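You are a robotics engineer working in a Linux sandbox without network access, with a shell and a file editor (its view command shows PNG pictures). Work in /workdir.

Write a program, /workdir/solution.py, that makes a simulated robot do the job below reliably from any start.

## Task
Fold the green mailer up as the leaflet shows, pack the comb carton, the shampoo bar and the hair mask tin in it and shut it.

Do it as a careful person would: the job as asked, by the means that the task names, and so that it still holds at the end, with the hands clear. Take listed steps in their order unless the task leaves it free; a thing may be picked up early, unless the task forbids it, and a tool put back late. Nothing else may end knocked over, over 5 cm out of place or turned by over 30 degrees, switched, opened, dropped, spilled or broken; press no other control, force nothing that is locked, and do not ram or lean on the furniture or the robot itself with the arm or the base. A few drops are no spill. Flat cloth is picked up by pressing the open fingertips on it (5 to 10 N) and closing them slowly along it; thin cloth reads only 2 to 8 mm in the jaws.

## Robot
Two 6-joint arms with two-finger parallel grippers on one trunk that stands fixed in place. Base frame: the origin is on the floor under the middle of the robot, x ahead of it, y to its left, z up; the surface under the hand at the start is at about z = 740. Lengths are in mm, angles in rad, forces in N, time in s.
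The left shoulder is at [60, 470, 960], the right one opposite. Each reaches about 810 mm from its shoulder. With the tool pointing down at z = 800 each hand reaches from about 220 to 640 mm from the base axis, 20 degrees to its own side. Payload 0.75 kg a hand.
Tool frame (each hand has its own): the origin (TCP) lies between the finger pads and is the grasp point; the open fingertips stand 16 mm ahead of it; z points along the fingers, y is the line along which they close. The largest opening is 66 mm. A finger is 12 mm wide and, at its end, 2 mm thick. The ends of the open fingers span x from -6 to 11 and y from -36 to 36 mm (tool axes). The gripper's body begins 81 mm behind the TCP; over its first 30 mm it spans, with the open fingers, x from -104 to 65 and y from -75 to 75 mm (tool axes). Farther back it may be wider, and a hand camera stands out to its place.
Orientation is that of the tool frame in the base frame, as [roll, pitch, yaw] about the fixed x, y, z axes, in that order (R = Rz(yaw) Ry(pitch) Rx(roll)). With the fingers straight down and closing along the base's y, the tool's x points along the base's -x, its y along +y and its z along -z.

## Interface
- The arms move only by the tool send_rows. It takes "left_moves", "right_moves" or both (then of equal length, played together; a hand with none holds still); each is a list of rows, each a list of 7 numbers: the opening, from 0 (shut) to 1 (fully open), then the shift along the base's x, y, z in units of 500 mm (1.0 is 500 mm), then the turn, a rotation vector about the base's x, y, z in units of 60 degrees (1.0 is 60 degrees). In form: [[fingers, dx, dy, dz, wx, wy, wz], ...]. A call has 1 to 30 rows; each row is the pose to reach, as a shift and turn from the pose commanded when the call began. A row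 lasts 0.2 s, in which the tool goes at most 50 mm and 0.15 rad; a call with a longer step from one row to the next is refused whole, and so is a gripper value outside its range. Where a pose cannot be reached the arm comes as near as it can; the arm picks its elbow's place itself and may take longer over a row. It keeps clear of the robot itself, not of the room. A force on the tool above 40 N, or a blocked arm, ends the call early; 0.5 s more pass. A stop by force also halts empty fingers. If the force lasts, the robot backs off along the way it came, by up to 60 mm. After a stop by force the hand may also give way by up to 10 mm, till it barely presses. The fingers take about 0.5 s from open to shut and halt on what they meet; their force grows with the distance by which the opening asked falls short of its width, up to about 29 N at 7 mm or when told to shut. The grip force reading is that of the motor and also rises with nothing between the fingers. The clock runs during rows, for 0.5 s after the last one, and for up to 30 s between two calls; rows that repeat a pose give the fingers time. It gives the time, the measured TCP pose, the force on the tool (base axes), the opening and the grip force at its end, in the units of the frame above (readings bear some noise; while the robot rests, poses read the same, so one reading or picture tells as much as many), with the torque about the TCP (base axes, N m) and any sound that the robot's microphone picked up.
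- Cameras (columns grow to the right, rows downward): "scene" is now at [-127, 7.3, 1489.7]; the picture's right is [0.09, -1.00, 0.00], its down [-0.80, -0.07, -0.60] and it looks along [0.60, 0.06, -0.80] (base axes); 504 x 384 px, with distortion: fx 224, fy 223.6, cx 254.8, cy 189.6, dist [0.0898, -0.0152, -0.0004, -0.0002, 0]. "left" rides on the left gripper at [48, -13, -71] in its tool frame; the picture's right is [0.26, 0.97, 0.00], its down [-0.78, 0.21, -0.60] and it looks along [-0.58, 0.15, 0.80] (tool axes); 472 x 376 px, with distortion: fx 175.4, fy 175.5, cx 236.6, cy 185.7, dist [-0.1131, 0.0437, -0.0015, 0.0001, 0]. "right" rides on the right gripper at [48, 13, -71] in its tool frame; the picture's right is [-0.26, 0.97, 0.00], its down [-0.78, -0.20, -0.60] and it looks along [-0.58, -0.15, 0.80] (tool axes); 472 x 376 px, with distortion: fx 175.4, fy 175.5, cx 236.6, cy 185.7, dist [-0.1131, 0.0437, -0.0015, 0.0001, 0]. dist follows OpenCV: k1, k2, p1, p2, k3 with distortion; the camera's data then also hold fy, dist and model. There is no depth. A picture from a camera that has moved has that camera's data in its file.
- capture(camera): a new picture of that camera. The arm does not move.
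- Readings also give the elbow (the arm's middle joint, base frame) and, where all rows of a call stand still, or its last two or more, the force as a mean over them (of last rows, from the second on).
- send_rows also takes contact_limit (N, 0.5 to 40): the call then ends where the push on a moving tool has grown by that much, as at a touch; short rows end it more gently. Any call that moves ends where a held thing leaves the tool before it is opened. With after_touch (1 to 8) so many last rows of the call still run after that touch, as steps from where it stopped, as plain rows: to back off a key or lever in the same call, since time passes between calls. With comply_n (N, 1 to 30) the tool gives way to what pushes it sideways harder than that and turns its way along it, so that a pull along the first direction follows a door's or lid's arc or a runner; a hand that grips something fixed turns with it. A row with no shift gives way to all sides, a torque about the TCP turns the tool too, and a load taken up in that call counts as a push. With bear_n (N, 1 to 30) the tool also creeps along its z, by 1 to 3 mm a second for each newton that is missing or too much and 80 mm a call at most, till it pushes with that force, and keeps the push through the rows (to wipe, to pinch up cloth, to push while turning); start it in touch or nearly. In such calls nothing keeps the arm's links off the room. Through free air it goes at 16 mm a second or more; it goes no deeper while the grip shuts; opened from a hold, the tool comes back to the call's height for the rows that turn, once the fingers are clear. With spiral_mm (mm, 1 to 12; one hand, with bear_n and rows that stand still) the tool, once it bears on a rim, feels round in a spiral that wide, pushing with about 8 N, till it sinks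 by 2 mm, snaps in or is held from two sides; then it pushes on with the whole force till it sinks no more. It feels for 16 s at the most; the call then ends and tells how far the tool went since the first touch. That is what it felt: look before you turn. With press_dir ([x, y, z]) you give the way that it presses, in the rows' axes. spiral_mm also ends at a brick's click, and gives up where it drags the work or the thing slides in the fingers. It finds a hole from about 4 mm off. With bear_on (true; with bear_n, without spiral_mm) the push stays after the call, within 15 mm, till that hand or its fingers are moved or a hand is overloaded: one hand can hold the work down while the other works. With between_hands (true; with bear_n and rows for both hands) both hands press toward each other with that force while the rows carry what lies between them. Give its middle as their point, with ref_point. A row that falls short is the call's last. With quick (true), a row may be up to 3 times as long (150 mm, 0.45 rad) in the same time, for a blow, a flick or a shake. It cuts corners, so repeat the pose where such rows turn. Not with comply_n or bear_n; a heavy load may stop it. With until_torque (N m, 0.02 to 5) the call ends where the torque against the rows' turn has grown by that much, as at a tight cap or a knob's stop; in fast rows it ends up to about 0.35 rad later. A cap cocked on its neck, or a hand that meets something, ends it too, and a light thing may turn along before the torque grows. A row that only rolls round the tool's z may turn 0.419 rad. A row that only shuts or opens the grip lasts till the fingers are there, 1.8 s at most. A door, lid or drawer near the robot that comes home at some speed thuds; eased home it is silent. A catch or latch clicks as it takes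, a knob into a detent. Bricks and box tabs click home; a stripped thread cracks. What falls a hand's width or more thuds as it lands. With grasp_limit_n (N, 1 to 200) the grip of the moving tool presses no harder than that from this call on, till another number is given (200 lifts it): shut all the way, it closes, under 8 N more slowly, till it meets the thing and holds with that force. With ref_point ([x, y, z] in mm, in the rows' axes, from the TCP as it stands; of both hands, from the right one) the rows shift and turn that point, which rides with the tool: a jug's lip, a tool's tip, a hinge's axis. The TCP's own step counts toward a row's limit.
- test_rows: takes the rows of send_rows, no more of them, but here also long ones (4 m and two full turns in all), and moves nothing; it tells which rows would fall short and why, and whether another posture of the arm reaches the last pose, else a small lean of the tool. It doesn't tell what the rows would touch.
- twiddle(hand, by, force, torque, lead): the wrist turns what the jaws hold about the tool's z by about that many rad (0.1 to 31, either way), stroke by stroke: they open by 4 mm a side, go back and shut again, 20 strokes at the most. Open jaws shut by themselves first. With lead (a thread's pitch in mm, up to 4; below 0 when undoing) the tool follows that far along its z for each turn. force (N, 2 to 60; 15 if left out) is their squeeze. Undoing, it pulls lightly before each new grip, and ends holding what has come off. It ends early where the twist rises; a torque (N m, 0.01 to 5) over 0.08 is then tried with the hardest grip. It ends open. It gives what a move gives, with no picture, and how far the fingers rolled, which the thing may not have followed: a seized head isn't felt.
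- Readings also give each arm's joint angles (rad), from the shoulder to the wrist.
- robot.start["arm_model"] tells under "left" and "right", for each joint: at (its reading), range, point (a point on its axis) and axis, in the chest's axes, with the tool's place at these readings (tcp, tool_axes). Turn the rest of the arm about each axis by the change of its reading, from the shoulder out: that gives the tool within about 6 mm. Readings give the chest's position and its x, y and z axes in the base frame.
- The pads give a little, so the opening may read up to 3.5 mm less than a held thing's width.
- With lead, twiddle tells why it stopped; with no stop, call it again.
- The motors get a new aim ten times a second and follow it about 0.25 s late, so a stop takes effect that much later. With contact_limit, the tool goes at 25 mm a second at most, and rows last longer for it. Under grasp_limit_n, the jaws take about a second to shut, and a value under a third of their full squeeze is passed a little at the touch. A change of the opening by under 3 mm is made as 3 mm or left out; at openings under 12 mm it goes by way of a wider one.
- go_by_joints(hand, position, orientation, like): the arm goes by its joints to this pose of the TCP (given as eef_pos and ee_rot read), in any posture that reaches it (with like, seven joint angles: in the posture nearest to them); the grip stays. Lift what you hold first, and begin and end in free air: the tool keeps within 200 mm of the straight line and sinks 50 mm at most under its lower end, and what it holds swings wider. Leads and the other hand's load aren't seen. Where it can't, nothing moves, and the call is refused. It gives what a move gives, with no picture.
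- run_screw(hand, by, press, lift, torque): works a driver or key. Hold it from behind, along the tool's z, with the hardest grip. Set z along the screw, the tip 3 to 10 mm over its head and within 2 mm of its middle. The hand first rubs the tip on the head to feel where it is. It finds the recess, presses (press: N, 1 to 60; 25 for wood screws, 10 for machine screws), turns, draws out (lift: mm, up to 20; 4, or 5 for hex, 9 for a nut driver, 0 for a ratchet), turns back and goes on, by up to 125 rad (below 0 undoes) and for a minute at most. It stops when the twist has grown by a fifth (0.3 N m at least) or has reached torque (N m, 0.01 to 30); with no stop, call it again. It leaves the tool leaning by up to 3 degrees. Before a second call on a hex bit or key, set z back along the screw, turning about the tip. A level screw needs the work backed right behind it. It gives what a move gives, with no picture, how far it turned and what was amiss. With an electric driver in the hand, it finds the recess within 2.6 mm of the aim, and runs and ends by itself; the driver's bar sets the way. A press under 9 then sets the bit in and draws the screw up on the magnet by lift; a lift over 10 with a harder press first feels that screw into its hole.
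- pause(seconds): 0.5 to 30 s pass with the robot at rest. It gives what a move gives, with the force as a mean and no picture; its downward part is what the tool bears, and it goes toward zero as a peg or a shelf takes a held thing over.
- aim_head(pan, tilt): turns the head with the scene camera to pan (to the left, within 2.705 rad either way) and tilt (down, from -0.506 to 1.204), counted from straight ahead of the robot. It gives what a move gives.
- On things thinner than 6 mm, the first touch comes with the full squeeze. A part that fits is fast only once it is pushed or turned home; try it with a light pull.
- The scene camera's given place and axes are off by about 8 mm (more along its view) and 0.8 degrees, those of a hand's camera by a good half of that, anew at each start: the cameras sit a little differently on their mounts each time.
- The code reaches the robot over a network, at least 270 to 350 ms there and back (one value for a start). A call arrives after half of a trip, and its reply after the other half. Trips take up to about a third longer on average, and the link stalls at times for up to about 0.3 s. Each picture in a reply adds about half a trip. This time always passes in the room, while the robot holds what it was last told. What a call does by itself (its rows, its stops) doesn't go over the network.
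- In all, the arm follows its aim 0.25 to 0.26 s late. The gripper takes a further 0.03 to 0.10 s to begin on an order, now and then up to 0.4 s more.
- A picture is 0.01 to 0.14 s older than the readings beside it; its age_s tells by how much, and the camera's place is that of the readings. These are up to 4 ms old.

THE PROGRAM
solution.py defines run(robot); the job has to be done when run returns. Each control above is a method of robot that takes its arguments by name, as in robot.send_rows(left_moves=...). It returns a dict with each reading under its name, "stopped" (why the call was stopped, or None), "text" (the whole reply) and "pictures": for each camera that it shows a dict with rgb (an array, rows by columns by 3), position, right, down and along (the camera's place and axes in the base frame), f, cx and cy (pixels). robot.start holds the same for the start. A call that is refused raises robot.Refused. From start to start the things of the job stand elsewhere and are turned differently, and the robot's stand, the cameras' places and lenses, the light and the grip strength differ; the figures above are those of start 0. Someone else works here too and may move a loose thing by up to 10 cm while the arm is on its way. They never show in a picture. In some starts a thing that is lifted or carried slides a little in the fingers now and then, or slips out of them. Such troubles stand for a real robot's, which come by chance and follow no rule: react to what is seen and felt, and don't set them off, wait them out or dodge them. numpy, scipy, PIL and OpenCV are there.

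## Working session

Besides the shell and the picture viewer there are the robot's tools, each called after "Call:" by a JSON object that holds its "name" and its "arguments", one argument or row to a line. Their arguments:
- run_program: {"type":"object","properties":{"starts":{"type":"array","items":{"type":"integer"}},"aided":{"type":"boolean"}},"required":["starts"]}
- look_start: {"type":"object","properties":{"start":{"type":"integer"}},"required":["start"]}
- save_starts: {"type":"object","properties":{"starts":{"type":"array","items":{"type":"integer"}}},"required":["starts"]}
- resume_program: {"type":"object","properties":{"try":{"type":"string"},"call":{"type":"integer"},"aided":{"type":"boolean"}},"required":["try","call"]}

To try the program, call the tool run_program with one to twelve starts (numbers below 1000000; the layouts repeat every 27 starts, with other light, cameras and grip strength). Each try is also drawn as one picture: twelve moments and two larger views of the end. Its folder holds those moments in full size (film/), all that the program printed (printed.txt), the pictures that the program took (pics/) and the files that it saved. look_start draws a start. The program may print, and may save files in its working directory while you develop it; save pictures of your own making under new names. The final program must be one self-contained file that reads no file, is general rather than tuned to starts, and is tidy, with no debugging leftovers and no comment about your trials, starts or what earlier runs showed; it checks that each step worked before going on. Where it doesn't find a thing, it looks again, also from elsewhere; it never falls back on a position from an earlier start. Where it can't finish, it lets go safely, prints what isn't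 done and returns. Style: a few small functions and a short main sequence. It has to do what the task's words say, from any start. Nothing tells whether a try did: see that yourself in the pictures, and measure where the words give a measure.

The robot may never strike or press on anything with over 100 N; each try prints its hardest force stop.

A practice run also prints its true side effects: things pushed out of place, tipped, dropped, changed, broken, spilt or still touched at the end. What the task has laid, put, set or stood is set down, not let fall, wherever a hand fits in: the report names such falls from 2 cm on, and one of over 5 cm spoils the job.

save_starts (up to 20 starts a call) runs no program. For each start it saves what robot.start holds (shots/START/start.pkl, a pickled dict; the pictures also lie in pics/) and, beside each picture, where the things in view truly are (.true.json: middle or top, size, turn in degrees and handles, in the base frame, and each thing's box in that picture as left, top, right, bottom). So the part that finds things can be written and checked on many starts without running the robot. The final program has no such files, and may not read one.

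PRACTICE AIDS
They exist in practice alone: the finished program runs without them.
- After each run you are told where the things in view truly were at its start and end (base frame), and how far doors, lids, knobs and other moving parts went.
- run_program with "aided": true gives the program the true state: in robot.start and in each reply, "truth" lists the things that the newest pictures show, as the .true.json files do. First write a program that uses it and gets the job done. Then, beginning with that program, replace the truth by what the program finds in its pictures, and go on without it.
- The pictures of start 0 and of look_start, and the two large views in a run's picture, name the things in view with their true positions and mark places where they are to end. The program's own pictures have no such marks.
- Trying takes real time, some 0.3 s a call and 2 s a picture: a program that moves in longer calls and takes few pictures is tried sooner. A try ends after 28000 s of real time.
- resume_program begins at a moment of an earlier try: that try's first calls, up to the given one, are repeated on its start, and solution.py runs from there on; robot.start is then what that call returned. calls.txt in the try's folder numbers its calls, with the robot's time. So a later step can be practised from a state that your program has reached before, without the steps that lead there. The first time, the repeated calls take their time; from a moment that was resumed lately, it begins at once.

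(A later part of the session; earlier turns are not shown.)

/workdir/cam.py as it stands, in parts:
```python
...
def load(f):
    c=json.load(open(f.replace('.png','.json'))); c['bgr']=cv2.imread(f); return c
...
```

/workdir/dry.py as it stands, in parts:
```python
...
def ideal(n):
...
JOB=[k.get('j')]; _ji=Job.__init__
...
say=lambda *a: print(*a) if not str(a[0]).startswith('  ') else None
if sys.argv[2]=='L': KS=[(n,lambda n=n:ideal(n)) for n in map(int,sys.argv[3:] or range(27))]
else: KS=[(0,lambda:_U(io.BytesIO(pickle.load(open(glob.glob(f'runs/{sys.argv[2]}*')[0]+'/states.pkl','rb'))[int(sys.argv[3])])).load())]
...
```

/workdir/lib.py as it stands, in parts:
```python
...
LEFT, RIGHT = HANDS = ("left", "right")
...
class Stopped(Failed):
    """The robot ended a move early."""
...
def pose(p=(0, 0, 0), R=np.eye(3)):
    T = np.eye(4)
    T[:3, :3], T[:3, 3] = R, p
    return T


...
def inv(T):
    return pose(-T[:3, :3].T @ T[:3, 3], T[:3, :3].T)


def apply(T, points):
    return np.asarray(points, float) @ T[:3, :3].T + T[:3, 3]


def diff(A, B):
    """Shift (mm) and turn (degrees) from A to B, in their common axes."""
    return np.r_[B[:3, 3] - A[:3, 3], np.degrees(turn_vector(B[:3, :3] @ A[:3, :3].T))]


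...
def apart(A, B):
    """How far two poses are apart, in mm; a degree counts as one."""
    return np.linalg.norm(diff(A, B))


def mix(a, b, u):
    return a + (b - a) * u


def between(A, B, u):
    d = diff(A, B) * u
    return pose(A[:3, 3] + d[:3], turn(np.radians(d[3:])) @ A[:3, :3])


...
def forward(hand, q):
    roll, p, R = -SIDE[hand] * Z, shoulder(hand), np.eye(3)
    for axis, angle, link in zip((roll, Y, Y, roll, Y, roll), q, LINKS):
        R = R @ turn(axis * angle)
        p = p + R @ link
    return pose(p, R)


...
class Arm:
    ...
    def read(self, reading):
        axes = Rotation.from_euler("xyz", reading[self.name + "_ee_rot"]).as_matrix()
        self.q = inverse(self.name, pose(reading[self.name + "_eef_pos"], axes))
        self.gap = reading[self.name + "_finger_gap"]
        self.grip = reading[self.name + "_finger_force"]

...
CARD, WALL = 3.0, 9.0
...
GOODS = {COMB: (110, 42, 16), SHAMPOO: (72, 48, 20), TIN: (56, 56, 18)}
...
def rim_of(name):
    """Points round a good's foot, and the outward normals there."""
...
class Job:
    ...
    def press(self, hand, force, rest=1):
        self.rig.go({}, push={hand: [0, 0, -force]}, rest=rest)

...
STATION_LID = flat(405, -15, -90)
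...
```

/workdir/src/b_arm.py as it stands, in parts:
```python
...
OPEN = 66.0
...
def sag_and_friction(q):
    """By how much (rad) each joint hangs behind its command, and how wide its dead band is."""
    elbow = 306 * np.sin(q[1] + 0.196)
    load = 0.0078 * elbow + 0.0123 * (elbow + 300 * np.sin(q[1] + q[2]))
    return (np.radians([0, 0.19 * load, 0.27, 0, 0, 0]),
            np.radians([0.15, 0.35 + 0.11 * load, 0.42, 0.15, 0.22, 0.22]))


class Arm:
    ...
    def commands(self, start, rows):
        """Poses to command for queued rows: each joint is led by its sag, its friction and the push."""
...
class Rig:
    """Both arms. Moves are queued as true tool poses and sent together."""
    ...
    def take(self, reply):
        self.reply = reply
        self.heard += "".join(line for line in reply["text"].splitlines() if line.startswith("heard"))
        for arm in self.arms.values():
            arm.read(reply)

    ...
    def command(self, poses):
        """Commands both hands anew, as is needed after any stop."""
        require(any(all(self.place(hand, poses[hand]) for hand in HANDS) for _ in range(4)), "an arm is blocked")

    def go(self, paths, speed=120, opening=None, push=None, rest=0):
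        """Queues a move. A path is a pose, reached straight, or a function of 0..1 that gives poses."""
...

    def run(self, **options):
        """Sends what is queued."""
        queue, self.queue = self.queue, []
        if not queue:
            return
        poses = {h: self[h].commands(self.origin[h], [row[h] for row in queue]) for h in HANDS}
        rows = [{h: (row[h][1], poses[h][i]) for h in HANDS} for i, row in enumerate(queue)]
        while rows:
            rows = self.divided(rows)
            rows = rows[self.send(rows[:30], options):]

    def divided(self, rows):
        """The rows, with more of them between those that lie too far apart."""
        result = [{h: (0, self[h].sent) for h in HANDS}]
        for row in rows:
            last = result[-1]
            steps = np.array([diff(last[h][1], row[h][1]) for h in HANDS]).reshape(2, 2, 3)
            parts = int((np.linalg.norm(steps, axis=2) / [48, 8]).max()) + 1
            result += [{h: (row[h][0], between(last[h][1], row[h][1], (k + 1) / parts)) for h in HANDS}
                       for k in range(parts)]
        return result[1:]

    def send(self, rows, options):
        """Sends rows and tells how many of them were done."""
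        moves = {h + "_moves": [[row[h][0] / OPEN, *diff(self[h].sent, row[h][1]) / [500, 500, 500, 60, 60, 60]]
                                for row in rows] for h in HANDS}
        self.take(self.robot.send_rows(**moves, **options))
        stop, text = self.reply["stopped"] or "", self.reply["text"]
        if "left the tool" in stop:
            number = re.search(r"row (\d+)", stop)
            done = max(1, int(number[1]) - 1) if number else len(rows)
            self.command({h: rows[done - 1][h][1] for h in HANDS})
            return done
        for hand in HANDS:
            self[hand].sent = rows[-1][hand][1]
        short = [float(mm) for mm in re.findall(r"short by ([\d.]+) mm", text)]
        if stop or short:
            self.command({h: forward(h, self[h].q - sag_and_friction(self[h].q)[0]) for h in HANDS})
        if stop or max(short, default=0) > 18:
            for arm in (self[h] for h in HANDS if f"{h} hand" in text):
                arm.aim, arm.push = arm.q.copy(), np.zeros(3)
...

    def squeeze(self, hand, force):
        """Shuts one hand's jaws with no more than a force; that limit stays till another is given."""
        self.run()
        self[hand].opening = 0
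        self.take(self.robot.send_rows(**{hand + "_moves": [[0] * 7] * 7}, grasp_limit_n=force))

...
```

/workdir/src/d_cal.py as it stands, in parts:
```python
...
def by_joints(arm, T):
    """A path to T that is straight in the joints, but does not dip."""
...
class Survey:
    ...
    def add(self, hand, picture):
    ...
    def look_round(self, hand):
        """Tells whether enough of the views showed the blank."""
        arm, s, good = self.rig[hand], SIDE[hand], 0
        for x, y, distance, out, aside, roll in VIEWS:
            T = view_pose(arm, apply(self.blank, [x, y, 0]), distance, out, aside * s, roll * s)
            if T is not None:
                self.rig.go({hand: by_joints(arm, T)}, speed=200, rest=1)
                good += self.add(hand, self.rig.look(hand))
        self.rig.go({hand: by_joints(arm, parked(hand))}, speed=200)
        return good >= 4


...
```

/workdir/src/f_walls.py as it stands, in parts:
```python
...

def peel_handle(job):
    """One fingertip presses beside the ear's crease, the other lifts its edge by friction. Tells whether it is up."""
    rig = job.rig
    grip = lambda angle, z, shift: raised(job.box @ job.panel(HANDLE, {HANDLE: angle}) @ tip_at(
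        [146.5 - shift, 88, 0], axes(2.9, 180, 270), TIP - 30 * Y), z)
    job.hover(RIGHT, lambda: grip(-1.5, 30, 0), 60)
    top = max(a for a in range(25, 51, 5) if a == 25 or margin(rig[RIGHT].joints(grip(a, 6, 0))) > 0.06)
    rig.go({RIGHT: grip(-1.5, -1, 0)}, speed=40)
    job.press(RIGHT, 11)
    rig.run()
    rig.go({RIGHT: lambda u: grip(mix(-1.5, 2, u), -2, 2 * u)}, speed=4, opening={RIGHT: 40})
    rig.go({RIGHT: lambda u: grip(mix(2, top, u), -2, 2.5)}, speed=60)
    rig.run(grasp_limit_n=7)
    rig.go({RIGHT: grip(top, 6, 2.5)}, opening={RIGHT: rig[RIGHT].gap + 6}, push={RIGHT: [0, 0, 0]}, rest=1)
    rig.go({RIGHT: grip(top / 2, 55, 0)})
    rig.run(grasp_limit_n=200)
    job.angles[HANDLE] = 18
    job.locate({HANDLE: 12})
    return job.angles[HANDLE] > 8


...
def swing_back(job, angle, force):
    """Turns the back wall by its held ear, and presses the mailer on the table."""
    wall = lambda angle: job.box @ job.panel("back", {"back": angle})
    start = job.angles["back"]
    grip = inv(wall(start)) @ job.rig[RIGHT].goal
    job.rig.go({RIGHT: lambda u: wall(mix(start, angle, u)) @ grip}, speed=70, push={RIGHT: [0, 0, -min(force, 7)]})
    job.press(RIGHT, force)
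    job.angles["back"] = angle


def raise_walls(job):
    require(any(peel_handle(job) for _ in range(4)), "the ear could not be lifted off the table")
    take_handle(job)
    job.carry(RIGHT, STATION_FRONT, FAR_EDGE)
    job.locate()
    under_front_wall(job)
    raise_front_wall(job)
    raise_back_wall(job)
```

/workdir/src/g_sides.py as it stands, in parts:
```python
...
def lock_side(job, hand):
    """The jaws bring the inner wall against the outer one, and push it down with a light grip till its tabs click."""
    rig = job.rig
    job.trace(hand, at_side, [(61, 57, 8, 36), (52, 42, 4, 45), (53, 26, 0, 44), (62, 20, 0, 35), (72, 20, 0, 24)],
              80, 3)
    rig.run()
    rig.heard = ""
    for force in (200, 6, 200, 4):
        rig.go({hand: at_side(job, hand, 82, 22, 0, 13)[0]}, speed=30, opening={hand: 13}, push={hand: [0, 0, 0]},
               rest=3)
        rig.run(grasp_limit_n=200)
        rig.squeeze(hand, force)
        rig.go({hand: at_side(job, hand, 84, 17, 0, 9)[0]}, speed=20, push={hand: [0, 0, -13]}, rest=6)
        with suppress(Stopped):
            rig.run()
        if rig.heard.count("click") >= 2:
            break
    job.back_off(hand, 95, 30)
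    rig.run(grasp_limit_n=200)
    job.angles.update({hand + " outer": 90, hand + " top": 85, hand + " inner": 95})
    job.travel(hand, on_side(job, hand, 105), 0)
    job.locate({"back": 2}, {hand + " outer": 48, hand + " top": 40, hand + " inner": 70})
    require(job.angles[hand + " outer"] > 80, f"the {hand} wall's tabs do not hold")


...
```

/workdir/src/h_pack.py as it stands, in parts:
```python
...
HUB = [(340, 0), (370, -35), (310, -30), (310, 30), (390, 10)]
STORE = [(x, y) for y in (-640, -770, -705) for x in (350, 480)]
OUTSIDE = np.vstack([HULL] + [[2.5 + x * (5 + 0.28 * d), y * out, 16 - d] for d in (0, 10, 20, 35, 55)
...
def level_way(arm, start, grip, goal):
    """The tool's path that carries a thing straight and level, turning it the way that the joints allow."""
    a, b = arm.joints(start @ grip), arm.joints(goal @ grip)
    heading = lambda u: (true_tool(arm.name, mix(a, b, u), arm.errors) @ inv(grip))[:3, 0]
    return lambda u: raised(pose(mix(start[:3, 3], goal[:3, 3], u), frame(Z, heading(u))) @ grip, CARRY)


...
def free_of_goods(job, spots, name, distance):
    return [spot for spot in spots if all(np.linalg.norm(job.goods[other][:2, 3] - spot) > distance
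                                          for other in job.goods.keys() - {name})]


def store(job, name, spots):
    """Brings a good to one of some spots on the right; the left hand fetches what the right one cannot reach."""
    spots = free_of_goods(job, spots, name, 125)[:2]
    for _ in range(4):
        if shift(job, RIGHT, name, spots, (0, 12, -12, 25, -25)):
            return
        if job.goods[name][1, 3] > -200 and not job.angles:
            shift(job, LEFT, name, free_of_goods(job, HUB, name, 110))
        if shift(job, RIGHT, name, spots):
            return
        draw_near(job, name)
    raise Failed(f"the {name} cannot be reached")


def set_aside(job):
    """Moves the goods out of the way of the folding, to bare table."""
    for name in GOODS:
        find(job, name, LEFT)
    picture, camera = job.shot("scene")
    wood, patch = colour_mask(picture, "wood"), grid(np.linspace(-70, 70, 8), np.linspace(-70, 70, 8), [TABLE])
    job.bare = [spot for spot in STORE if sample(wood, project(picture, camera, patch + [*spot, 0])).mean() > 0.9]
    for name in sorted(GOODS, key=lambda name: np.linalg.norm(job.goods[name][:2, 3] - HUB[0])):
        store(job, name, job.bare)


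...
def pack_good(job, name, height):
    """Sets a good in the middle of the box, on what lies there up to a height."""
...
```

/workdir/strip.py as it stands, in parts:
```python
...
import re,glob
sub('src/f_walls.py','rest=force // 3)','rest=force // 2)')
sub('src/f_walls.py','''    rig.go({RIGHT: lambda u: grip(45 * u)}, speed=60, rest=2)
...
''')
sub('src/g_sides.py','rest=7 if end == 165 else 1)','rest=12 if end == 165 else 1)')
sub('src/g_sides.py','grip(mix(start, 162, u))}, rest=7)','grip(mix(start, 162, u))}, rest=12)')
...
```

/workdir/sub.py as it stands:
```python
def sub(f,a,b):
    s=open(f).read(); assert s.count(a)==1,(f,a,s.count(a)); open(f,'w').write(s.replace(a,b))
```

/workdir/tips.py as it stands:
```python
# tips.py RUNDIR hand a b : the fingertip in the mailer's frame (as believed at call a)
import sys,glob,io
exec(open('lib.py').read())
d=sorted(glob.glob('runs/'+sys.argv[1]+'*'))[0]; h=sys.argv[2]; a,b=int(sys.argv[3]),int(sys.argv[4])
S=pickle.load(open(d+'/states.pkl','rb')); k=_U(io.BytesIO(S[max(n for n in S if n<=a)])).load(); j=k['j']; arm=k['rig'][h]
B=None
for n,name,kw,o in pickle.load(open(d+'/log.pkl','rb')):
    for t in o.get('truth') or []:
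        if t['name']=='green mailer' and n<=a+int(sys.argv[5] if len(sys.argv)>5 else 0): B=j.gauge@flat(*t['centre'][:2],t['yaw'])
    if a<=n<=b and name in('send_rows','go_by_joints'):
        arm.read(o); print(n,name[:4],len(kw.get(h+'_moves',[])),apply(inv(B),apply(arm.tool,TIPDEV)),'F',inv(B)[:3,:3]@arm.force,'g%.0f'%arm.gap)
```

```bash
cd /workdir; grep -n "comb\|shampoo\|hair" runs/097_start142/out.txt | cut -c1-200; grep -n "^   \[[0-9]*\] \[" runs/097_start142/printed.txt | cut -c1-220 | head; echo; tail -12 runs/097_start143/out.txt | cut -c1-250; python3 tips.py 097_start143 left 165 181; echo; tail -12 runs/097_start145/out.txt | cut -c1-250; python3 tips.py 097_start145 right 198 204; python3 tips.py 097_start145 left 194 204
```

```text
4:   [43] comb carton  err[5.5 2.9] 1
5:   [44] shampoo bar  err[5.7 4.8] -5
6:   [45] hair mask tin  err[0.5 3.1] 0
7:   [48] shampoo bar moved [-5.7 -4.6] err[0.  0.2] -0
8:   [50] shampoo bar moved [-0.2  0. ] err[-0.2  0.2] 1
9:   [59] hair mask tin moved [-2. -3.] err[-1.5  0.1] 0
10:   [68] comb carton moved [-5.7 -2.9] err[-0.2  0. ] 0
101:>> pack_good comb carton
103:   [209] comb carton moved [ 1.3 -0.6] err[ 1.8 -2.1] 1
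106:   [220] comb carton NOT SEEN
107:   [222] comb carton moved [16.5 83.2] err[ 17.9 -28.9] -2
108:   [224] comb carton NOT SEEN
109:   [225] comb carton NOT SEEN
110:   [227] comb carton NOT SEEN
111:   [229] comb carton moved [-10.8  26.1] err[ 7.1 -2.8] -0
112:   [231] comb carton NOT SEEN
113:   [232] comb carton moved [  8.3 -25. ] err[ 15.4 -27.8] -6
114:   [234] comb carton moved [-8.6 33.3] err[6.8 5.5] 3
115:   [236] comb carton NOT SEEN
116:   [237] comb carton moved [  7.7 -31.7] err[ 14.5 -26.2] -3
117:   [239] comb carton moved [-7.6 48. ] err[ 6.9 21.8] 2
118:   [242] comb carton NOT SEEN
119:   [243] comb carton moved [  6.  -47.7] err[ 12.9 -25.9] -5
120:   [246] comb carton moved [-6.2 38. ] err[ 6.7 12.1] 1
121:EXC the comb carton could not be picked up [('g', 1773), ('pack', 1497), ('g', 1773), ('pack_good', 1485), ('store', 1424), ('shift', 1378), ('pick', 1361)]
61:   [141] ['stopped in row 4 (left hand): the held thing left the tool; the commanded pose is now the measured one']
62:   [149] ['heard: click, click']
91:   [187] ['stopped in row 4 (right hand): the held thing left the tool; the commanded pose is now the measured one']
92:   [188] ['heard: click, click']
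108:   [213] ['stopped in row 8 (right hand): the held thing left the tool; the commanded pose is now the measured one']

[157 448s] fold_front_ear box[384, -49, 742] -121 t0 | F91 B52 lfe-38 rfe-38 rbe88 | l [-118  -81   98] e[0 0 0] F[-14  18   0] g44 | r [91 33 30] e[-1 -1 -1] F[-6 -4  5] g2
   [164] moved [ 2.4  1.2 -1.2] fit0.74 err[ 1.2 -0.   1. ] B 83(82)
[164 474s] fold_left_side box[385, -50, 741] -122 t0 | F90 B82 lfe85 rfe-38 lbe88 rbe87 lw1 | l [-94 -21  97] e[1 1 1] F[ 0  1 -8] g14 | r [90 23 13] e[ 1  0 -1] F[2 1 9] g2
>> curl_side left
KEPT at call 164
>> dip_inner_wall left
KEPT at call 165
   [170] moved [ 9.  -7.5  6.4] fit0.75 err[ 1.  -0.3  0.4] B 87(87) LO 90(90) LT 66(69) LI 17(13)
[170 496s] dip_inner_wall box[374, -54, 741] -115 t0 | B86 lfe90 rfe-38 lbe90 rbe93 LO90 LT69 LI13 lw1 | l [-76  -6  69] e[-1  1  1] F[-11  12   4] g64 | r [87 22 10] e[ 4  1 -3] F[3 3 9] g2
>> lock_side left
KEPT at call 170
EXC stopped in row 2 (left hand): the force on the tool passed its limit at 59 N (the readings [('g', 1773), ('fold_left_side', 1227), ('g', 1773), ('lock_side', 1176), ('run', 310), ('send', 342)]
165 send 25 [-261.1  -15.9   43.8] F [-0.9  4.3  3.2] g0
166 send 30 [-105.3   -2.9   74. ] F [ -6.2 -11.7  17.4] g0
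167 send 30 [-65.2 -22.9  68.8] F [ -5.7 -16.1   3.5] g64
168 send 1 [-64.7 -22.8  68.9] F [ -4.7 -15.8   4.2] g64
171 send 30 [-66.1 -28.2  21. ] F [10.2 21.2 -6.1] g30
172 send 2 [-67.6 -28.   21.6] F [ 7.3 12.2 -0.5] g25
173 send 4 [-76.8 -27.6  23.8] F [-0.2 -3.8 -0.4] g13
174 go_b 0 [-77.  -27.7  23.9] F [ 6.5 17.3 -5.9] g13
175 go_b 0 [-77.1 -27.9  24. ] F [ 5.6 14.8 -6.5] g13
176 send 1 [-77.1 -28.   24.2] F [ 6.  14.3 -6.3] g13
177 send 7 [-77.3 -28.1  24.6] F [ 1.5  4.3 -1. ] g8
178 send 9 [-77.7 -28.2  23.7] F [-1.6 -2.7 24.5] g8
179 send 5 [-80.6 -36.    4.2] F [-1.9 -5.3  1.5] g28
180 go_b 0 [-80.1 -36.1   4.4] F [-1.7 -4.8 -0.7] g18
181 go_b 0 [-80.  -35.9   4.5] F [ 1.4  1.4 -2.1] g18

KEPT at call 188
   [191] moved [-0.1  1.3 -0.3] fit0.94 err[0.1 0.2 0. ] rfe -36(-38) F 89(88)
[191 553s] fold_front_ear box[382, -48, 741] -119 t0 | F88 B89 rfe-38 lbe89 rbe90 LO89 LT81 LI98 lw1 Ltab86.4/3.5 | l [-91 -14  21] e[ 2 -2 -1] F[ 1 -2  5] g8 | r [122 -80  98] e[0 0 0] F[ -9 -12  -1] g44
   [200] moved [-1.3  5.5  0.3] fit0.79 err[ 0.9  0.7 -0.4] B 88(89)
[200 592s] fold_right_side box[392, 27, 742] -77 t0 | F91 B89 rfe83 lbe89 LO89 LT81 LI98 lw1 Ltab86.5/3.6 | l [-91 -15  21] e[ 0  1 -1] F[ 6 -4 10] g8 | r [191 -28 128] e[0 0 0] F[-9 -7  2] g0
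>> curl_side right
KEPT at call 200
>> dip_inner_wall right
KEPT at call 201
   [204] moved [0. 0. 0.] fit0.00 err[3.6 4.2 0.6] B 88(89) RO 90(0) RT 65(0) RI 14(0)
[204 602s] dip_inner_wall box[388, 29, 749] -78 t4 | F91 B89 lbe89 LO89 LT81 LI98 lid-1 lw1 Ltab86.5/3.6 | l [-95 -17  21] e[-5  0 -1] F[-3  4 -3] g8 | r [253  -6   7] e[0 0 0] F[ 0 -1 -1] g0
EXC stopped in row 10 (right hand): the force on the tool passed its limit at 40 N (the readin [('g', 1773), ('fold_right_side', 1248), ('g', 1773), ('dip_inner_wall', 1161), ('_locate', 1740), ('locate', 872), ('shot', 865), ('look', 365), ('run', 3
198 send 9 [190.8 -28.1 128.5] F [  5.3 -10.2   2.2] g0
201 send 14 [261.9 -11.3  43.9] F [-0.6 -0.1  4.1] g0
202 send 30 [253.3  -7.1   7. ] F [-0.7  0.9 -1.4] g0
203 go_b 0 [253.3  -7.2   7. ] F [-1.4  0.3 -0.5] g0
204 go_b 0 [253.3  -7.2   7.1] F [ 0.6 -0.  -1.4] g0
194 send 30 [-90.2 -13.4  21.4] F [1.7 0.7 6. ] g8
195 send 15 [-90.6 -13.4  21.4] F [ 0.5 -0.4  7.2] g8
196 send 30 [-90.6 -13.4  21.4] F [ 1.3 -0.1  7.5] g8
197 send 30 [-129.6  -96.7   21.2] F [ 1.1  8.  10.6] g8
198 send 9 [-129.5  -96.8   21.2] F [ 0.7  7.1 10.4] g8
201 send 14 [-129.6  -97.2   21.2] F [0.  2.3 1.6] g8
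202 send 30 [-131.5 -100.4   21.3] F [2.3 4.6 2.1] g8
203 go_b 0 [-131.6 -100.6   21.3] F [-2.2 -4.1 -3.3] g8
204 go_b 0 [-131.8 -100.8   21.4] F [-1.7 -4.8 -2.7] g8
```

View /workdir/runs/097_start142/film.png

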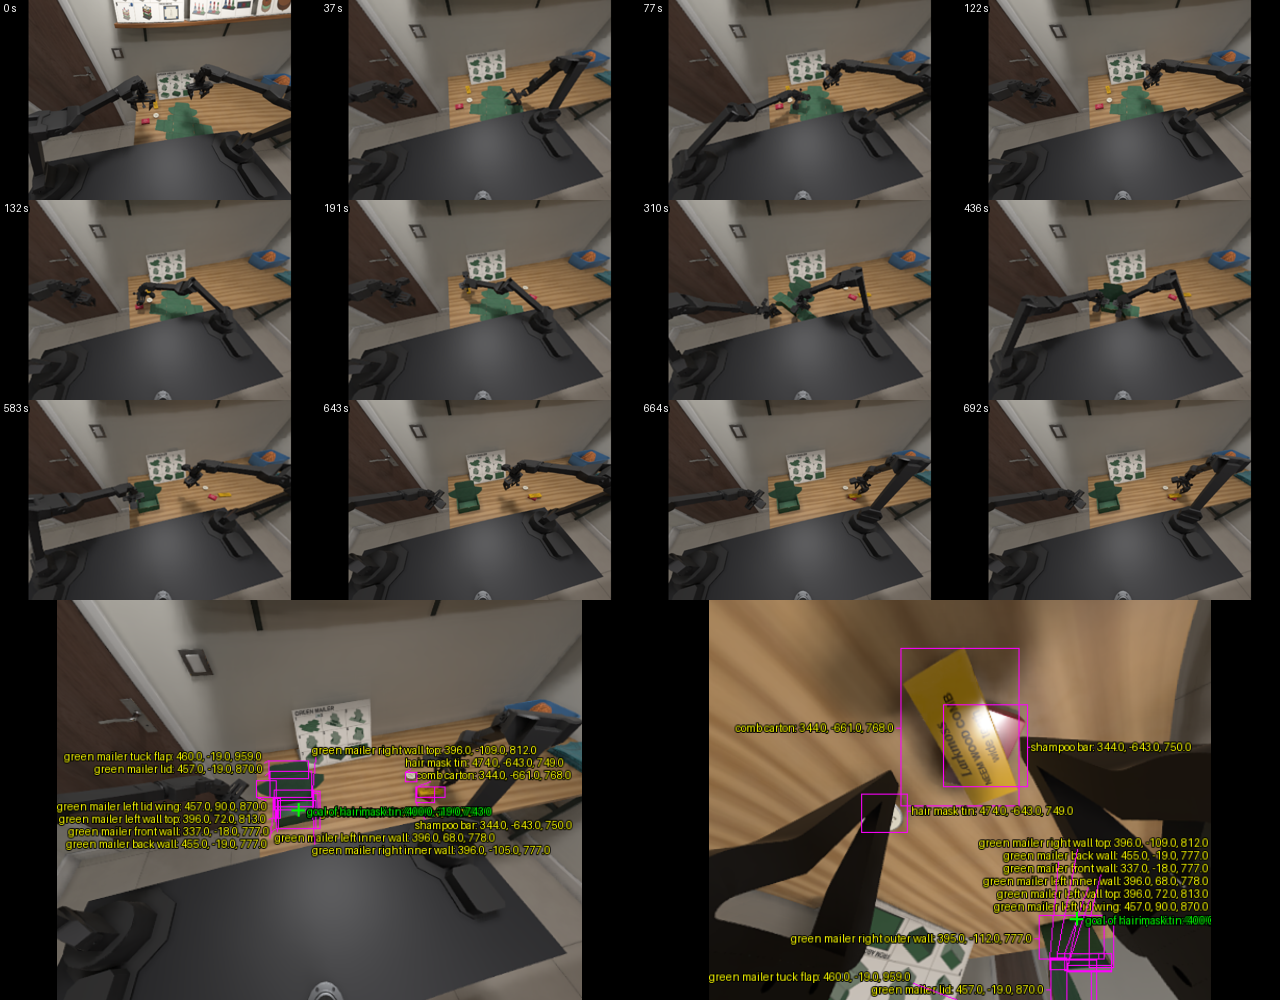

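```bash
cd /workdir && python3 - <<'E'
import pickle
for d,ns in (('097_start145',(202,)),('097_start143',(178,179))):
    for n,m,k,o in pickle.load(open(f'runs/{d}/log.pkl','rb')):
        if n in ns:
            print(d,n,m,{a:b for a,b in k.items() if 'moves' not in a}); print('\n'.join(l for l in o['text'].splitlines() if not l.startswith(('chest','head','left joints','right joints')) and 'joint' not in l and 'elbow' not in l)[:1500]); print(o['stopped'])
E
cat tips.py; cat forces.py
```

```text
097_start145 202 send_rows {}
t: 599.6
left_eef_pos: [349.6, 110.1, 777.7]
left_ee_rot: [3.064, -0.187, 0.195]
left_wrist_force: [3.0, -4.2, 2.1]
left_ft_torque: [0.3, 0.31, 0.04]
left_finger_gap: 8.2
left_finger_force: 33.0
right_eef_pos: [454.3, -242.1, 762.7]
right_ee_rot: [-2.923, 0.758, -1.308]
right_wrist_force: [0.7, 0.9, -1.4]
right_ft_torque: [-0.17, -0.16, -0.19]
right_finger_gap: 0.0
right_finger_force: 0.1
stops so far: 1, the hardest at 40 N
stopped in row 10 (right hand): the force on the tool passed its limit at 40 N (the readings are from after the stop); the commanded pose is now the measured one
stopped in row 10 (right hand): the force on the tool passed its limit at 40 N (the readings are from after the stop); the commanded pose is now the measured one
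097_start143 178 send_rows {}
t: 517.9
left_eef_pos: [400.2, 33.8, 780.0]
left_ee_rot: [3.128, -0.152, -0.484]
left_wrist_force: [-1.4, 2.8, 24.5]
left_mean force: [-1.57, 2.36, 24.59]
left_ft_torque: [0.39, 0.17, 0.05]
left_finger_gap: 8.4
left_finger_force: 24.1
right_eef_pos: [346.5, -135.2, 763.0]
right_ee_rot: [3.124, -0.36, -0.44]
right_wrist_force: [0.3, 0.3, 5.6]
right_mean force: [0.56, 0.17, 4.52]
right_ft_torque: [-0.04, 0.03, -0.11]
right_finger_gap: 2.0
right_finger_force: 23.7
None
097_start143 179 send_rows {'grasp_limit_n': 200}
t: 519.0
left_eef_pos: [395.6, 39.9, 760.6]
left_ee_rot: [3.141, -0.117, -0.482]
left_wrist_force: [-3.4, 4.5, 1.5]
left_ft_torque: [-0.25, -0.07, -0.05]
left_finger_gap: 27.5
left_finger_force: 0.1
right_eef_pos: [346.3, -135.2, 763.1]
right_ee_rot: [3.124, -0.36, -0.44]
right_wrist_force: [-0.9, -4.2, -0.4]
right_ft_torque: [0.43, 0.02, 0.13]
right_finger_gap: 2.0
right_finger_force: 23.8
stops so far: 1, the hardest at 59 N
stopped in row 2 (left hand): the force on the tool passed its limit at 59 N (the readings are from after the stop); the commanded pose is now the measured one
stopped in row 2 (left hand): the force on the tool passed its limit at 59 N (the readings are from after the stop); the commanded pose is now the measured one
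# tips.py RUNDIR hand a b : the fingertip in the mailer's frame (as believed at call a)
import sys,glob,io
exec(open('lib.py').read())
d=sorted(glob.glob('runs/'+sys.argv[1]+'*'))[0]; h=sys.argv[2]; a,b=int(sys.argv[3]),int(sys.argv[4])
S=pickle.load(open(d+'/states.pkl','rb')); k=_U(io.BytesIO(S[max(n for n in S if n<=a)])).load(); j=k['j']; arm=k['rig'][h]
B=None
for n,name,kw,o in pickle.load(open(d+'/log.pkl','rb')):
    for t in o.get('truth') or []:
        if t['name']=='green mailer' and n<=a+int(sys.argv[5] if len(sys.argv)>5 else 0): B=j.gauge@flat(*t['centre'][:2],t['yaw'])
    if a<=n<=b and name in('send_rows','go_by_joints'):
        arm.read(o); print(n,name[:4],len(kw.get(h+'_moves',[])),apply(inv(B),apply(arm.tool,TIPDEV)),'F',inv(B)[:3,:3]@arm.force,'g%.0f'%arm.gap)
import pickle,glob,re,sys,numpy as np
R={}
for d in sorted(sum((glob.glob(f'runs/{r}_*') for r in sys.argv[1:]),[])):
    try: L=open(d+'/out.txt').read().splitlines(); log=pickle.load(open(d+'/log.pkl','rb'))
    except Exception: continue
    marks=[]; step=''
    for l in L:
        if l.startswith('>>'): step=l[3:]
        if l.startswith('KEPT'): marks.append((int(l.split()[-1]),step))
    best={}
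    for n,name,k,o in log:
        if name!='send_rows': continue
        st=[s for m,s in marks if m<n]
        for h in('left','right'):
            key=((st or [''])[-1],h); best[key]=max(best.get(key,0),np.linalg.norm(o[h+'_wrist_force']))
    for k,v in best.items(): R.setdefault(k,[]).append(v)
for k,v in R.items():
    if max(v)>27: print(k,np.sort(v)[::-1].astype(int)[:14])
```

```bash
cd /workdir && cat runs/*/printed.txt runs/*/calls.txt 2>/dev/null | grep -o "stopped[^']*" | sed -E 's/[0-9.]+/N/g' | cut -c1-170 | sort | uniq -c | sort -rn | head -20; python3 forces.py 095 097
```

```text
     57 stopped in row N (right hand): the held thing left the tool; the commanded pose is now the measured one
     39 stopped in row N (left hand): the held thing left the tool; the commanded pose is now the measured one
     29 stopped in row N (left hand): the force on the tool passed its limit at N N (the readings are from after the stop); the commanded pose is now the measured one
     13 stopped"] or "short")
     12 stopped in row N (left hand): the force on the tool passed its limit at N N (the readings [(
      4 stopped in row N (right hand): the force on the tool changed by as much as was asked; the commanded pose now lies on the row
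      3 stopped in row N (right hand): the force on the tool passed its limit at N N (the readings are from after the stop); the commanded pose is now the measured one
      2 stopped in row N (right hand): the force on the tool passed its limit at N N (the readin [(
      2 stopped in row N (left hand): the force on the tool passed its limit at N N (the readings are from after the stop) (hand on the other arm); the commanded pose is now the 
      2 stopped
      1 stopped in row N (right hand): the force on the tool passed its limit at N N (the reading [(
      1 stopped in row N (right hand)
      1 stopped in row N (left hand): the force on the tool passed its limit at N N (the readings are from after the stop); the commanded pose is now the measured oneN Not done: 
      1 stopped in row N (left hand): the force on the tool passed its limit at N N (the reading [(
      1 stopped box[N, N, N] -N tN | FN BN lfeN rfeN lbeN rbeN LON LTN LIN RON RTN RIN | l [-N -N  N] e[N N N] F[ N -N  N] gN | r [ N -N   N] e[N N N] F[ N  N -N] gN
      1 stopped (left hand): the held thing left the tool; the commanded pose is now the measured one
('', 'left') [37 37 35 34 33 31 31 31 31 30 30 30 30 28]
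('set_aside', 'left') [32 29 29 26 25 23 20 20 19 19 18 17 16  2]
('set_aside', 'right') [29 29 26 26 24 23 23 22 21 20 19 19 18 17]
('peel_handle', 'right') [38 37 34 33 33 33 33 33 33 33 33 32 31 31]
('fold_left_side', 'right') [30 30 30 29 29 28 28 27 27 27 26 25 24]
('fold_back_ear left', 'left') [28 26 26 26 25 24 24 24 23 20 18 18 17]
('fold_back_ear left', 'right') [29 29 28 28 27 27 27 27 27 27 27 26 26]
('lock_side left', 'left') [29 28 27 26 26 26 25 25 25 25 24 23 23]
('lock_side right', 'right') [31 29 27 27 27 26 26 25 24 24 24]
('press_side right', 'right') [28 27 27 27 25 24 23 20 20 20 19]
('steer_tuck', 'right') [27 24 23 23 22 22 21 21 20 16]
```

```bash
cd /workdir && python3 - <<'E'
import pickle,glob,numpy as np
np.set_printoptions(precision=0,suppress=True,linewidth=200)
for d in sorted(glob.glob('runs/09[57]_*')):
    log=pickle.load(open(d+'/log.pkl','rb'))
    for h in('left','right'):
        c=[(np.linalg.norm(o[h+'_wrist_force']),n,o) for n,m,k,o in log if m=='send_rows' and n<45]
        f,n,o=max(c,key=lambda x:x[0])
        if f>27: print(d[5:],h,n,'%.0f'%f,np.array(o[h+'_wrist_force']),np.degrees(o[h+'_joint angles']),np.array(o[h+'_eef_pos']))
print()
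for d in sorted(glob.glob('runs/09[57]_*')):
    log=pickle.load(open(d+'/log.pkl','rb')); L=open(d+'/out.txt').read()
    import re
    a=int(re.search(r'>> peel_handle\nKEPT at call (\d+)',L)[1]); b=int(re.search(r'>> take_handle\nKEPT at call (\d+)',L)[1])
    h='right'; c=[(np.linalg.norm(o[h+'_wrist_force']),n,o) for n,m,k,o in log if m=='send_rows' and a<n<=b]
    f,n,o=max(c,key=lambda x:x[0]); print(d[5:],h,n-b,'%.0f'%f,np.array(o[h+'_wrist_force']),np.degrees(o[h+'_joint angles']),np.array(o[h+'_eef_pos']))
E
```

```text
095_start138 left 32 29 [-19.  22.   0.] [48. 59.  0. 37. 28. 77. 10.] [396. -49. 854.]
095_start139 left 19 31 [-14.  27.  -7.] [61. 52.  0. 28.  0. 96.  1.] [340. -42. 956.]
095_start140 left 23 33 [-12.  30.  -7.] [67. 52.  0. 30. -0. 83.  1.] [ 303. -103.  943.]
095_start200 left 19 31 [-17.  24.  -7.] [57. 46.  0. 39. -0. 81.  1.] [390. -37. 957.]
095_start201 left 29 34 [ 18. -29.  -2.] [  57.   57.    0.   42.    6.   47. -156.] [ 420. -120.  862.]
095_start204 left 32 32 [-20.  25.   0.] [51. 61.  0. 34. 31. 79.  9.] [372. -70. 855.]
097_start141 left 31 38 [ 20. -32.   0.] [ 59.  56.   0.  35.   2.  77. 109.] [375. -71. 881.]
097_start142 left 31 31 [ 17. -25.  -7.] [ 57.  57.   0.  49.  50.  44. -45.] [ 341. -164.  861.]
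097_start143 left 29 37 [ 22. -30.  -0.] [  54.   55.    0.   40.    8.   60. -161.] [431. -81. 876.]
097_start144 left 31 36 [ 18. -31.  -0.] [ 59.  51.   0.  45.  -2.  70. 107.] [382. -59. 880.]
097_start145 left 32 30 [-19.  24.  -0.] [51. 59.  0. 39. 23. 79. 12.] [377. -43. 842.]
097_start146 left 20 31 [-15.  27.  -6.] [60. 50.  0. 34. -0. 81.  1.] [369. -65. 944.]
097_start147 left 23 31 [-14.  27.  -5.] [63. 48.  0. 41. -0. 71.  1.] [346. -91. 933.]
097_start148 left 27 31 [  5. -31.  -4.] [ 80.  56.   0.  45. -40.  54. -60.] [ 280. -170.  880.]

095_start138 right -3 33 [-16. -17.  24.] [ 46.  59.   0.  61. -23. 102.  65.] [ 407. -217.  778.]
095_start139 right -3 37 [-17. -23.  24.] [ 53.  65.   0.  50. -43.  95.  39.] [ 465. -158.  784.]
095_start140 right -3 34 [-15. -13.  27.] [ 42.  47.   0.  88. -14.  90.  76.] [ 343. -278.  774.]
095_start200 right -3 32 [-16. -14.  23.] [ 40.  63.   0.  54. -18. 109.  70.] [ 423. -241.  779.]
095_start201 right -3 34 [-16. -14.  26.] [ 38.  53.   0.  73. -15.  99.  71.] [ 390. -279.  779.]
095_start204 right -3 32 [-12. -17.  24.] [ 54.  54.   0.  71. -40.  80.  44.] [ 436. -170.  770.]
097_start141 right -3 33 [-15. -17.  24.] [ 49.  61.   0.  57. -30. 101.  52.] [ 425. -203.  781.]
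097_start142 right -3 38 [-18. -12.  32.] [ 33.  39.   0. 104. -26.  78.  67.] [ 354. -379.  776.]
097_start143 right -3 32 [-15. -14.  24.] [ 43.  58.   0.  63. -17. 103.  69.] [ 396. -231.  776.]
097_start144 right -3 33 [-15. -17.  24.] [ 50.  65.   0.  50. -29. 104.  61.] [ 424. -179.  777.]
097_start145 right -3 34 [-12. -21.  24.] [ 56.  61.   0.  57. -41.  82.  32.] [ 451. -122.  765.]
097_start146 right -3 34 [-17. -15.  25.] [ 40.  63.   0.  54. -18. 108.  70.] [ 424. -240.  779.]
097_start147 right -3 34 [-18. -14.  26.] [ 38.  53.   0.  74. -16.  99.  72.] [ 392. -283.  778.]
097_start148 right -3 33 [-15. -12.  27.] [ 40.  44.   0.  94. -23.  86.  67.] [ 360. -318.  777.]
```

```bash
cd /workdir && cp -r src src_v7 && python3 - <<'E'
from sub import sub
s=open('src/b_arm.py').read()
a=s.index('    def run(self, **options):'); b=s.index('    def squeeze(')
new='''    def run(self, **options):
        """Sends what is queued. After a bump the hands go on, gently at first; the third one ends it."""
        queue, self.queue = self.queue, []
        if not queue:
            return
        poses = {h: self[h].commands(self.origin[h], [row[h] for row in queue]) for h in HANDS}
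        rows, bumps = [{h: (row[h][1], poses[h][i]) for h in HANDS} for i, row in enumerate(queue)], 0
        while rows:
            rows = self.divided(rows, 48)
            done, stop = self.send(rows[:30], options)
            rows, bumps = rows[done:], bumps + bool(stop)
            if "passed its limit" in stop and bumps < 3:
                rows = self.divided(rows[:1], 4) + rows[1:]
            elif stop:
                for arm in (self[h] for h in HANDS if f"{h} hand" in stop):
                    arm.aim, arm.push = arm.q.copy(), np.zeros(3)
                raise Stopped(stop.partition(";")[0])

    def divided(self, rows, step):
        """The rows, with more of them between those that lie over a step (mm) apart."""
        result = [{h: (0, self[h].sent) for h in HANDS}]
        for row in rows:
            last = result[-1]
            steps = np.array([diff(last[h][1], row[h][1]) for h in HANDS]).reshape(2, 2, 3)
            parts = int((np.linalg.norm(steps, axis=2) / [step, step / 6]).max()) + 1
            result += [{h: (row[h][0], between(last[h][1], row[h][1], (k + 1) / parts)) for h in HANDS}
                       for k in range(parts)]
        return result[1:]

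    def send(self, rows, options):
        """Sends rows. Tells how many of them were done, and what kept a hand from the others."""
        moves = {h + "_moves": [[row[h][0] / OPEN, *diff(self[h].sent, row[h][1]) / [500, 500, 500, 60, 60, 60]]
                                for row in rows] for h in HANDS}
        self.take(self.robot.send_rows(**moves, **options))
        stop, text = self.reply["stopped"] or "", self.reply["text"]
        number = re.search(r"row (\\d+)", stop)
        done = max(1, int(number[1]) - 1) if number else len(rows)
        if "left the tool" in stop:
            self.command({h: rows[done - 1][h][1] for h in HANDS})
            return done, ""
        for hand in HANDS:
            self[hand].sent = rows[-1][hand][1]
        short = [float(mm) for mm in re.findall(r"short by ([\\d.]+) mm", text)]
        if stop or short:
            self.command({h: forward(h, self[h].q - sag_and_friction(self[h].q)[0]) for h in HANDS})
        if stop:
            return done - 1, stop
        return done, "a pose was out of reach;" + text if max(short, default=0) > 18 else ""

'''
open('src/b_arm.py','w').write(s[:a]+new+s[b:])
sub('src/g_sides.py','''push={hand: [0, 0, -13]}, rest=6)
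''','''push={hand: [0, 0, -13]}, rest=6)
        job.press(hand, 0, 2)
''')
sub('src/g_sides.py','''speed=30, opening={hand: 13}, push={hand: [0, 0, 0]},
               rest=3)''','''speed=30, opening={hand: 13}, rest=3)''')
sub('src/f_walls.py','''def peel_handle(job):''','''def peel_handle(job, force):''')
sub('src/f_walls.py','''    job.press(RIGHT, 11)
    rig.run()
    rig.go({RIGHT: lambda u: grip(mix(-1.5, 2, u), -2, 2 * u)}, speed=4, opening={RIGHT: 40})
    rig.go({RIGHT: lambda u: grip(mix(2, top, u), -2, 2.5)}, speed=60)
    rig.run(grasp_limit_n=7)
''','''    job.press(RIGHT, force)
    with suppress(Stopped):
        rig.run()
        rig.go({RIGHT: lambda u: grip(mix(-1.5, 2, u), -2, 2 * u)}, speed=4, opening={RIGHT: 40})
        rig.go({RIGHT: lambda u: grip(mix(2, top, u), -2, 2.5)}, speed=60)
        rig.run(grasp_limit_n=7)
''')
sub('src/f_walls.py','any(peel_handle(job) for _ in range(4))','any(peel_handle(job, force) for force in (10.5, 8, 11, 9, 12))')
sub('src/d_cal.py','''                self.rig.go({hand: by_joints(arm, T)}, speed=200, rest=1)
''','''                self.rig.go({hand: by_joints(arm, T)}, speed=200, rest=1)
                with suppress(Stopped):
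                    self.rig.run()
''')
sub('src/h_pack.py','STORE = [(x, y) for y in (-640, -770, -705) for x in (350, 480)]','STORE = [(x, y) for y in (-640, -770) for x in (320, 440, 560)]')
sub('src/h_pack.py','free_of_goods(job, spots, name, 125)[:2]','free_of_goods(job, spots, name, 110)[:2]')
sub('src/h_pack.py','np.linalg.norm(job.goods[name][:2, 3] - HUB[0])','np.linalg.norm(job.goods[name][:2, 3] - STORE[0])')
E
cat > t9.py <<'E'
# least distance between a carried good and the others, per layout
import sys
sys.argv=['dry.py','e40.py','L']
s=open('dry.py').read(); exec(s[:s.index("if sys.argv[2]=='L'")])
Rig.go=_go0
def run0(self,**o):
    self.queue=[]
    for h in HANDS: self[h].q=self[h].aim.copy()
Rig.run=run0; tell=lambda *a,**k:None; say=lambda *a:None
_pm=pick; LOG=[]
def pick(job,hand,name,goals,grips):
    p=_pm(job,hand,name,goals,grips)
    if p is not None:
        src,grip,goal=p
        if abs(goal[2,3]-742)>0.1: goal=job.box@pose([245,-50,0],(inv(job.box)@goal)[:3,:3])
        w=level_way(job.rig[hand],src,grip,goal); g=999
        for u in np.linspace(0,1,40):
            P=apply(w(u)@inv(grip),np.vstack([rim_of(name)[0],[[0,0,0]]]))
            for o in job.goods.keys()-{name}-PACKED: g=min(g,np.linalg.norm(np.maximum(abs(apply(inv(job.goods[o]),P))[:,:2]-np.array(GOODS[o][:2])/2,0),axis=1).min())
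        LOG.append('%s%s>%s:%d'%(hand[0],name[0],goal[:2,3].astype(int) if goal[1,3]<-500 else '',g))
    else: LOG.append(hand[0]+name[0]+'-')
    return p
for n in range(27):
    k=ideal(n); j=k['j']; JOB[0]=j; del LOG[:]; PACKED=set()
    if len(j.goods)<3: print(n,'skip'); continue
    try:
        set_aside(j); LOG.append('|'); j.box=STATION_LID; j.angles={'x':1}; h=CARD
        for g in GOODS: pack_good(j,g,h); h+=GOODS[g][2]; PACKED.add(g); 
    except Failed as e: LOG.append(str(e))
    print(n,' '.join(LOG).replace('[ ','['))
E
time python3 t9.py
```

```text
0 rc- lc>:13 rc>[320 -640]:88 rh- lh>:39 rh>[440 -640]:38 rs- ls>:572 rs>[560 -640]:49 | rc>:48 rs>:42 rh>:999
1 rc- lc>:58 rc>[320 -640]:139 rs- ls>:99 rs>[440 -640]:35 rh- lh>:592 rh>[560 -640]:55 | rc>:37 rs>:60 rh>:999
2 rs- ls>:24 rs>[320 -640]:85 rc- lc>:8 rc>[440 -640]:54 rh- lh>:599 rh>[560 -640]:54 | rc>:50 rs>:169 rh>:999
3 rc- lc>:62 rc>[320 -640]:171 rs- ls>:66 rs>[440 -640]:25 rh- lh>:585 rh>[560 -640]:43 | rc>:48 rs>:45 rh>:999
DRAG 4 rc- lc- rc- rc- lc>:11 rc>[320 -640]:97 rs- ls>:109 rs>[440 -640]:19 rh- lh>:592 rh>[560 -640]:43 | rc>:35 rs>:45 rh>:999
5 rc>[320 -640]:73 rh- lh>:44 rh>[440 -640]:44 rs>[560 -640]:41 | rc>:47 rs>:33 rh>:999
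6 rs- ls>:35 rs>[320 -640]:119 rc- lc>:121 rc>[440 -640]:21 rh- lh>:570 rh>[560 -640]:27 | rc>:20 rs>:167 rh>:999
7 rh>[320 -640]:43 rc- lc- rc>[440 -640]:58 rs>[560 -640]:54 | rc>:55 rs>:143 rh>:999
8 rc- lc>:36 rc>[320 -640]:132 rs- ls>:86 rs>[440 -640]:35 rh- lh>:592 rh>[560 -640]:55 | rc>:37 rs>:60 rh>:999
9 rh- lh>:76 rh>[320 -640]:185 rs- ls>:41 rs>[440 -640]:42 rc- lc>:565 rc>[560 -640]:42 | rc>:38 rs>:43 rh>:999
10 rh- lh>:55 rh>[320 -640]:158 rc- lc>:51 rc>[440 -640]:23 rs- ls>:593 rs>[560 -640]:24 | rc>:23 rs>:143 rh>:999
11 rs- ls>:76 rs>[320 -640]:157 rh- lh>:47 rh>[440 -640]:49 rc- lc>:540 rc>[560 -640]:48 | rc>:45 rs>:53 rh>:999
DRAG 12 rh>[320 -640]:54 rs- ls- rs- rs- ls>:0 rs>[440 -640]:38 rc- lc>:585 rc>[560 -640]:43 | rc>:41 rs>:38 rh>:999
13 rc>[320 -640]:130 rs- ls>:72 rs>[440 -640]:26 rh- lh>:585 rh>[560 -640]:43 | rc>:48 rs>:45 rh>:999
14 rs- ls>:58 rs>[320 -640]:162 rh- lh>:53 rh>[440 -640]:49 rc- lc>:579 rc>[560 -640]:23 | rc>:14 rs>:53 rh>:999
15 rh- lh>:36 rh>[320 -640]:152 rs- ls>:182 rs>[440 -640]:48 rc- lc>:574 rc>[560 -640]:42 | rc>:39 rs>:49 rh>:999
16 rh- lh>:27 rh>[320 -640]:154 rc- lc>:110 rc>[440 -640]:56 rs- ls>:558 rs>[560 -640]:53 | rc>:53 rs>:143 rh>:999
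17 rc- lc>:61 rc>[320 -640]:147 rs- ls>:90 rs>[440 -640]:35 rh- lh>:592 rh>[560 -640]:55 | rc>:37 rs>:60 rh>:999
18 rc- lc>:22 rc>[320 -640]:120 rh- lh>:32 rh>[440 -640]:32 rs- ls>:582 rs>[560 -640]:42 | rc>:35 rs>:34 rh>:999
19 rh- lh>:45 rh>[320 -640]:156 rc- lc>:96 rc>[440 -640]:50 rs- ls>:583 rs>[560 -640]:34 | rc>:43 rs>:143 rh>:999
20 rh- lh>:22 rh>[320 -640]:140 rs- ls>:154 rs>[440 -640]:38 rc- lc>:568 rc>[560 -640]:43 | rc>:41 rs>:38 rh>:999
DRAG 21 rh- lh>:38 rh>[320 -640]:165 rc- lc- rc- rc- lc>:30 rc>[440 -640]:50 rs- ls>:589 rs>[560 -640]:37 | rc>:43 rs>:143 rh>:999
22 rc- lc>:13 rc>[320 -640]:117 rs- ls>:85 rs>[440 -640]:19 rh- lh>:592 rh>[560 -640]:43 | rc>:35 rs>:45 rh>:999
23 rs- ls>:12 rs>[320 -640]:77 rh- lh>:203 rh>[440 -640]:49 rc- lc>:540 rc>[560 -640]:48 | rc>:45 rs>:53 rh>:999
24 rc>[320 -640]:191 rs- ls>:61 rs>[440 -640]:34 rh- lh>:592 rh>[560 -640]:55 | rc>:37 rs>:60 rh>:999
25 rs- ls>:7 rs>[320 -640]:73 rh- lh>:81 rh>[440 -640]:49 rc- lc>:593 rc>[560 -640]:51 | rc>:45 rs>:53 rh>:999
26 rs- ls>:38 rs>[320 -640]:141 rc- lc>:7 rc>[440 -640]:22 rh- lh>:599 rh>[560 -640]:26 | rc>:20 rs>:169 rh>:999
real	0m57.591s
user	0m57.660s
sys	0m0.080s
```

```bash
cd /workdir && python3 - <<'E'
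from sub import sub
sub('src/h_pack.py','np.linalg.norm(job.goods[name][:2, 3] - STORE[0])','np.linalg.norm(job.goods[name][:2, 3] - HUB[0])')
E
python3 t9.py | sed -E 's/\[[0-9 -]*\]//g'
```

```text
0 rh- lh>:39 rh>:118 rs- ls>:193 rs>:53 rc- lc>:574 rc>:50 | rc>:45 rs>:53 rh>:999
1 rs- ls>:99 rs>:165 rc- lc>:58 rc>:45 rh- lh>:596 rh>:39 | rc>:39 rs>:164 rh>:999
2 rs- ls>:24 rs>:85 rh- lh>:78 rh>:49 rc- lc>:580 rc>:49 | rc>:45 rs>:53 rh>:999
3 rs- ls>:66 rs>:201 rc- lc>:62 rc>:22 rh- lh>:599 rh>:26 | rc>:20 rs>:169 rh>:999
DRAG 4 rs- ls>:109 rs>:205 rc- lc- rc- rc- lc>:11 rc>:54 rh- lh>:599 rh>:54 | rc>:50 rs>:169 rh>:999
5 rs>:108 rh- lh>:62 rh>:50 rc>:56 | rc>:45 rs>:53 rh>:999
6 rs- ls>:35 rs>:119 rc- lc>:121 rc>:21 rh- lh>:570 rh>:27 | rc>:20 rs>:167 rh>:999
7 rs>:0 rh>:54 rc- lc- rc>:50 | rc>:48 rs>:46 rh>:999
8 rs- ls>:86 rs>:175 rh- lh>:61 rh>:47 rc- lc>:607 rc>:50 | rc>:45 rs>:48 rh>:999
9 rh- lh>:76 rh>:185 rs- ls>:41 rs>:42 rc- lc>:565 rc>:42 | rc>:38 rs>:43 rh>:999
10 rh- lh>:55 rh>:158 rc- lc>:51 rc>:23 rs- ls>:593 rs>:24 | rc>:23 rs>:143 rh>:999
11 rs- ls>:76 rs>:157 rh- lh>:47 rh>:49 rc- lc>:540 rc>:48 | rc>:45 rs>:53 rh>:999
DRAG 12 rh>:54 rc- lc>:135 rc>:56 rs- ls- rs- rs- ls>:587 rs>:49 | rc>:53 rs>:143 rh>:999
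13 rs- ls>:72 rs>:142 rc>:62 rh- lh>:596 rh>:39 | rc>:40 rs>:169 rh>:999
14 rs- ls>:58 rs>:162 rh- lh>:53 rh>:49 rc- lc>:579 rc>:23 | rc>:14 rs>:53 rh>:999
15 rh- lh>:36 rh>:152 rs- ls>:182 rs>:48 rc- lc>:574 rc>:42 | rc>:39 rs>:49 rh>:999
16 rh- lh>:27 rh>:154 rc- lc>:110 rc>:56 rs- ls>:558 rs>:53 | rc>:53 rs>:143 rh>:999
17 rs- ls>:90 rs>:183 rh- lh>:63 rh>:47 rc- lc>:566 rc>:52 | rc>:45 rs>:48 rh>:999
18 rh- lh>:32 rh>:145 rc- lc>:22 rc>:50 rs- ls>:587 rs>:29 | rc>:43 rs>:140 rh>:999
19 rh- lh>:45 rh>:156 rs- ls>:147 rs>:38 rc- lc>:568 rc>:43 | rc>:41 rs>:38 rh>:999
20 rh- lh>:22 rh>:140 rs- ls>:154 rs>:38 rc- lc>:568 rc>:43 | rc>:41 rs>:38 rh>:999
DRAG 21 rh- lh>:38 rh>:165 rs- ls>:109 rs>:48 rc- lc- rc- rc- lc>:567 rc>:46 | rc>:39 rs>:49 rh>:999
22 rs- ls>:85 rs>:137 rh- lh>:46 rh>:49 rc- lc>:565 rc>:52 | rc>:45 rs>:53 rh>:999
23 rh- lh>:33 rh>:118 rs- ls>:89 rs>:42 rc- lc>:546 rc>:40 | rc>:38 rs>:43 rh>:999
24 rs- ls>:61 rs>:125 rc>:35 rh- lh>:599 rh>:26 | rc>:20 rs>:169 rh>:999
25 rh- lh>:66 rh>:124 rs- ls>:24 rs>:42 rc- lc>:598 rc>:42 | rc>:38 rs>:43 rh>:999
26 rs- ls>:38 rs>:141 rh- lh>:35 rh>:49 rc- lc>:540 rc>:48 | rc>:45 rs>:53 rh>:999
```

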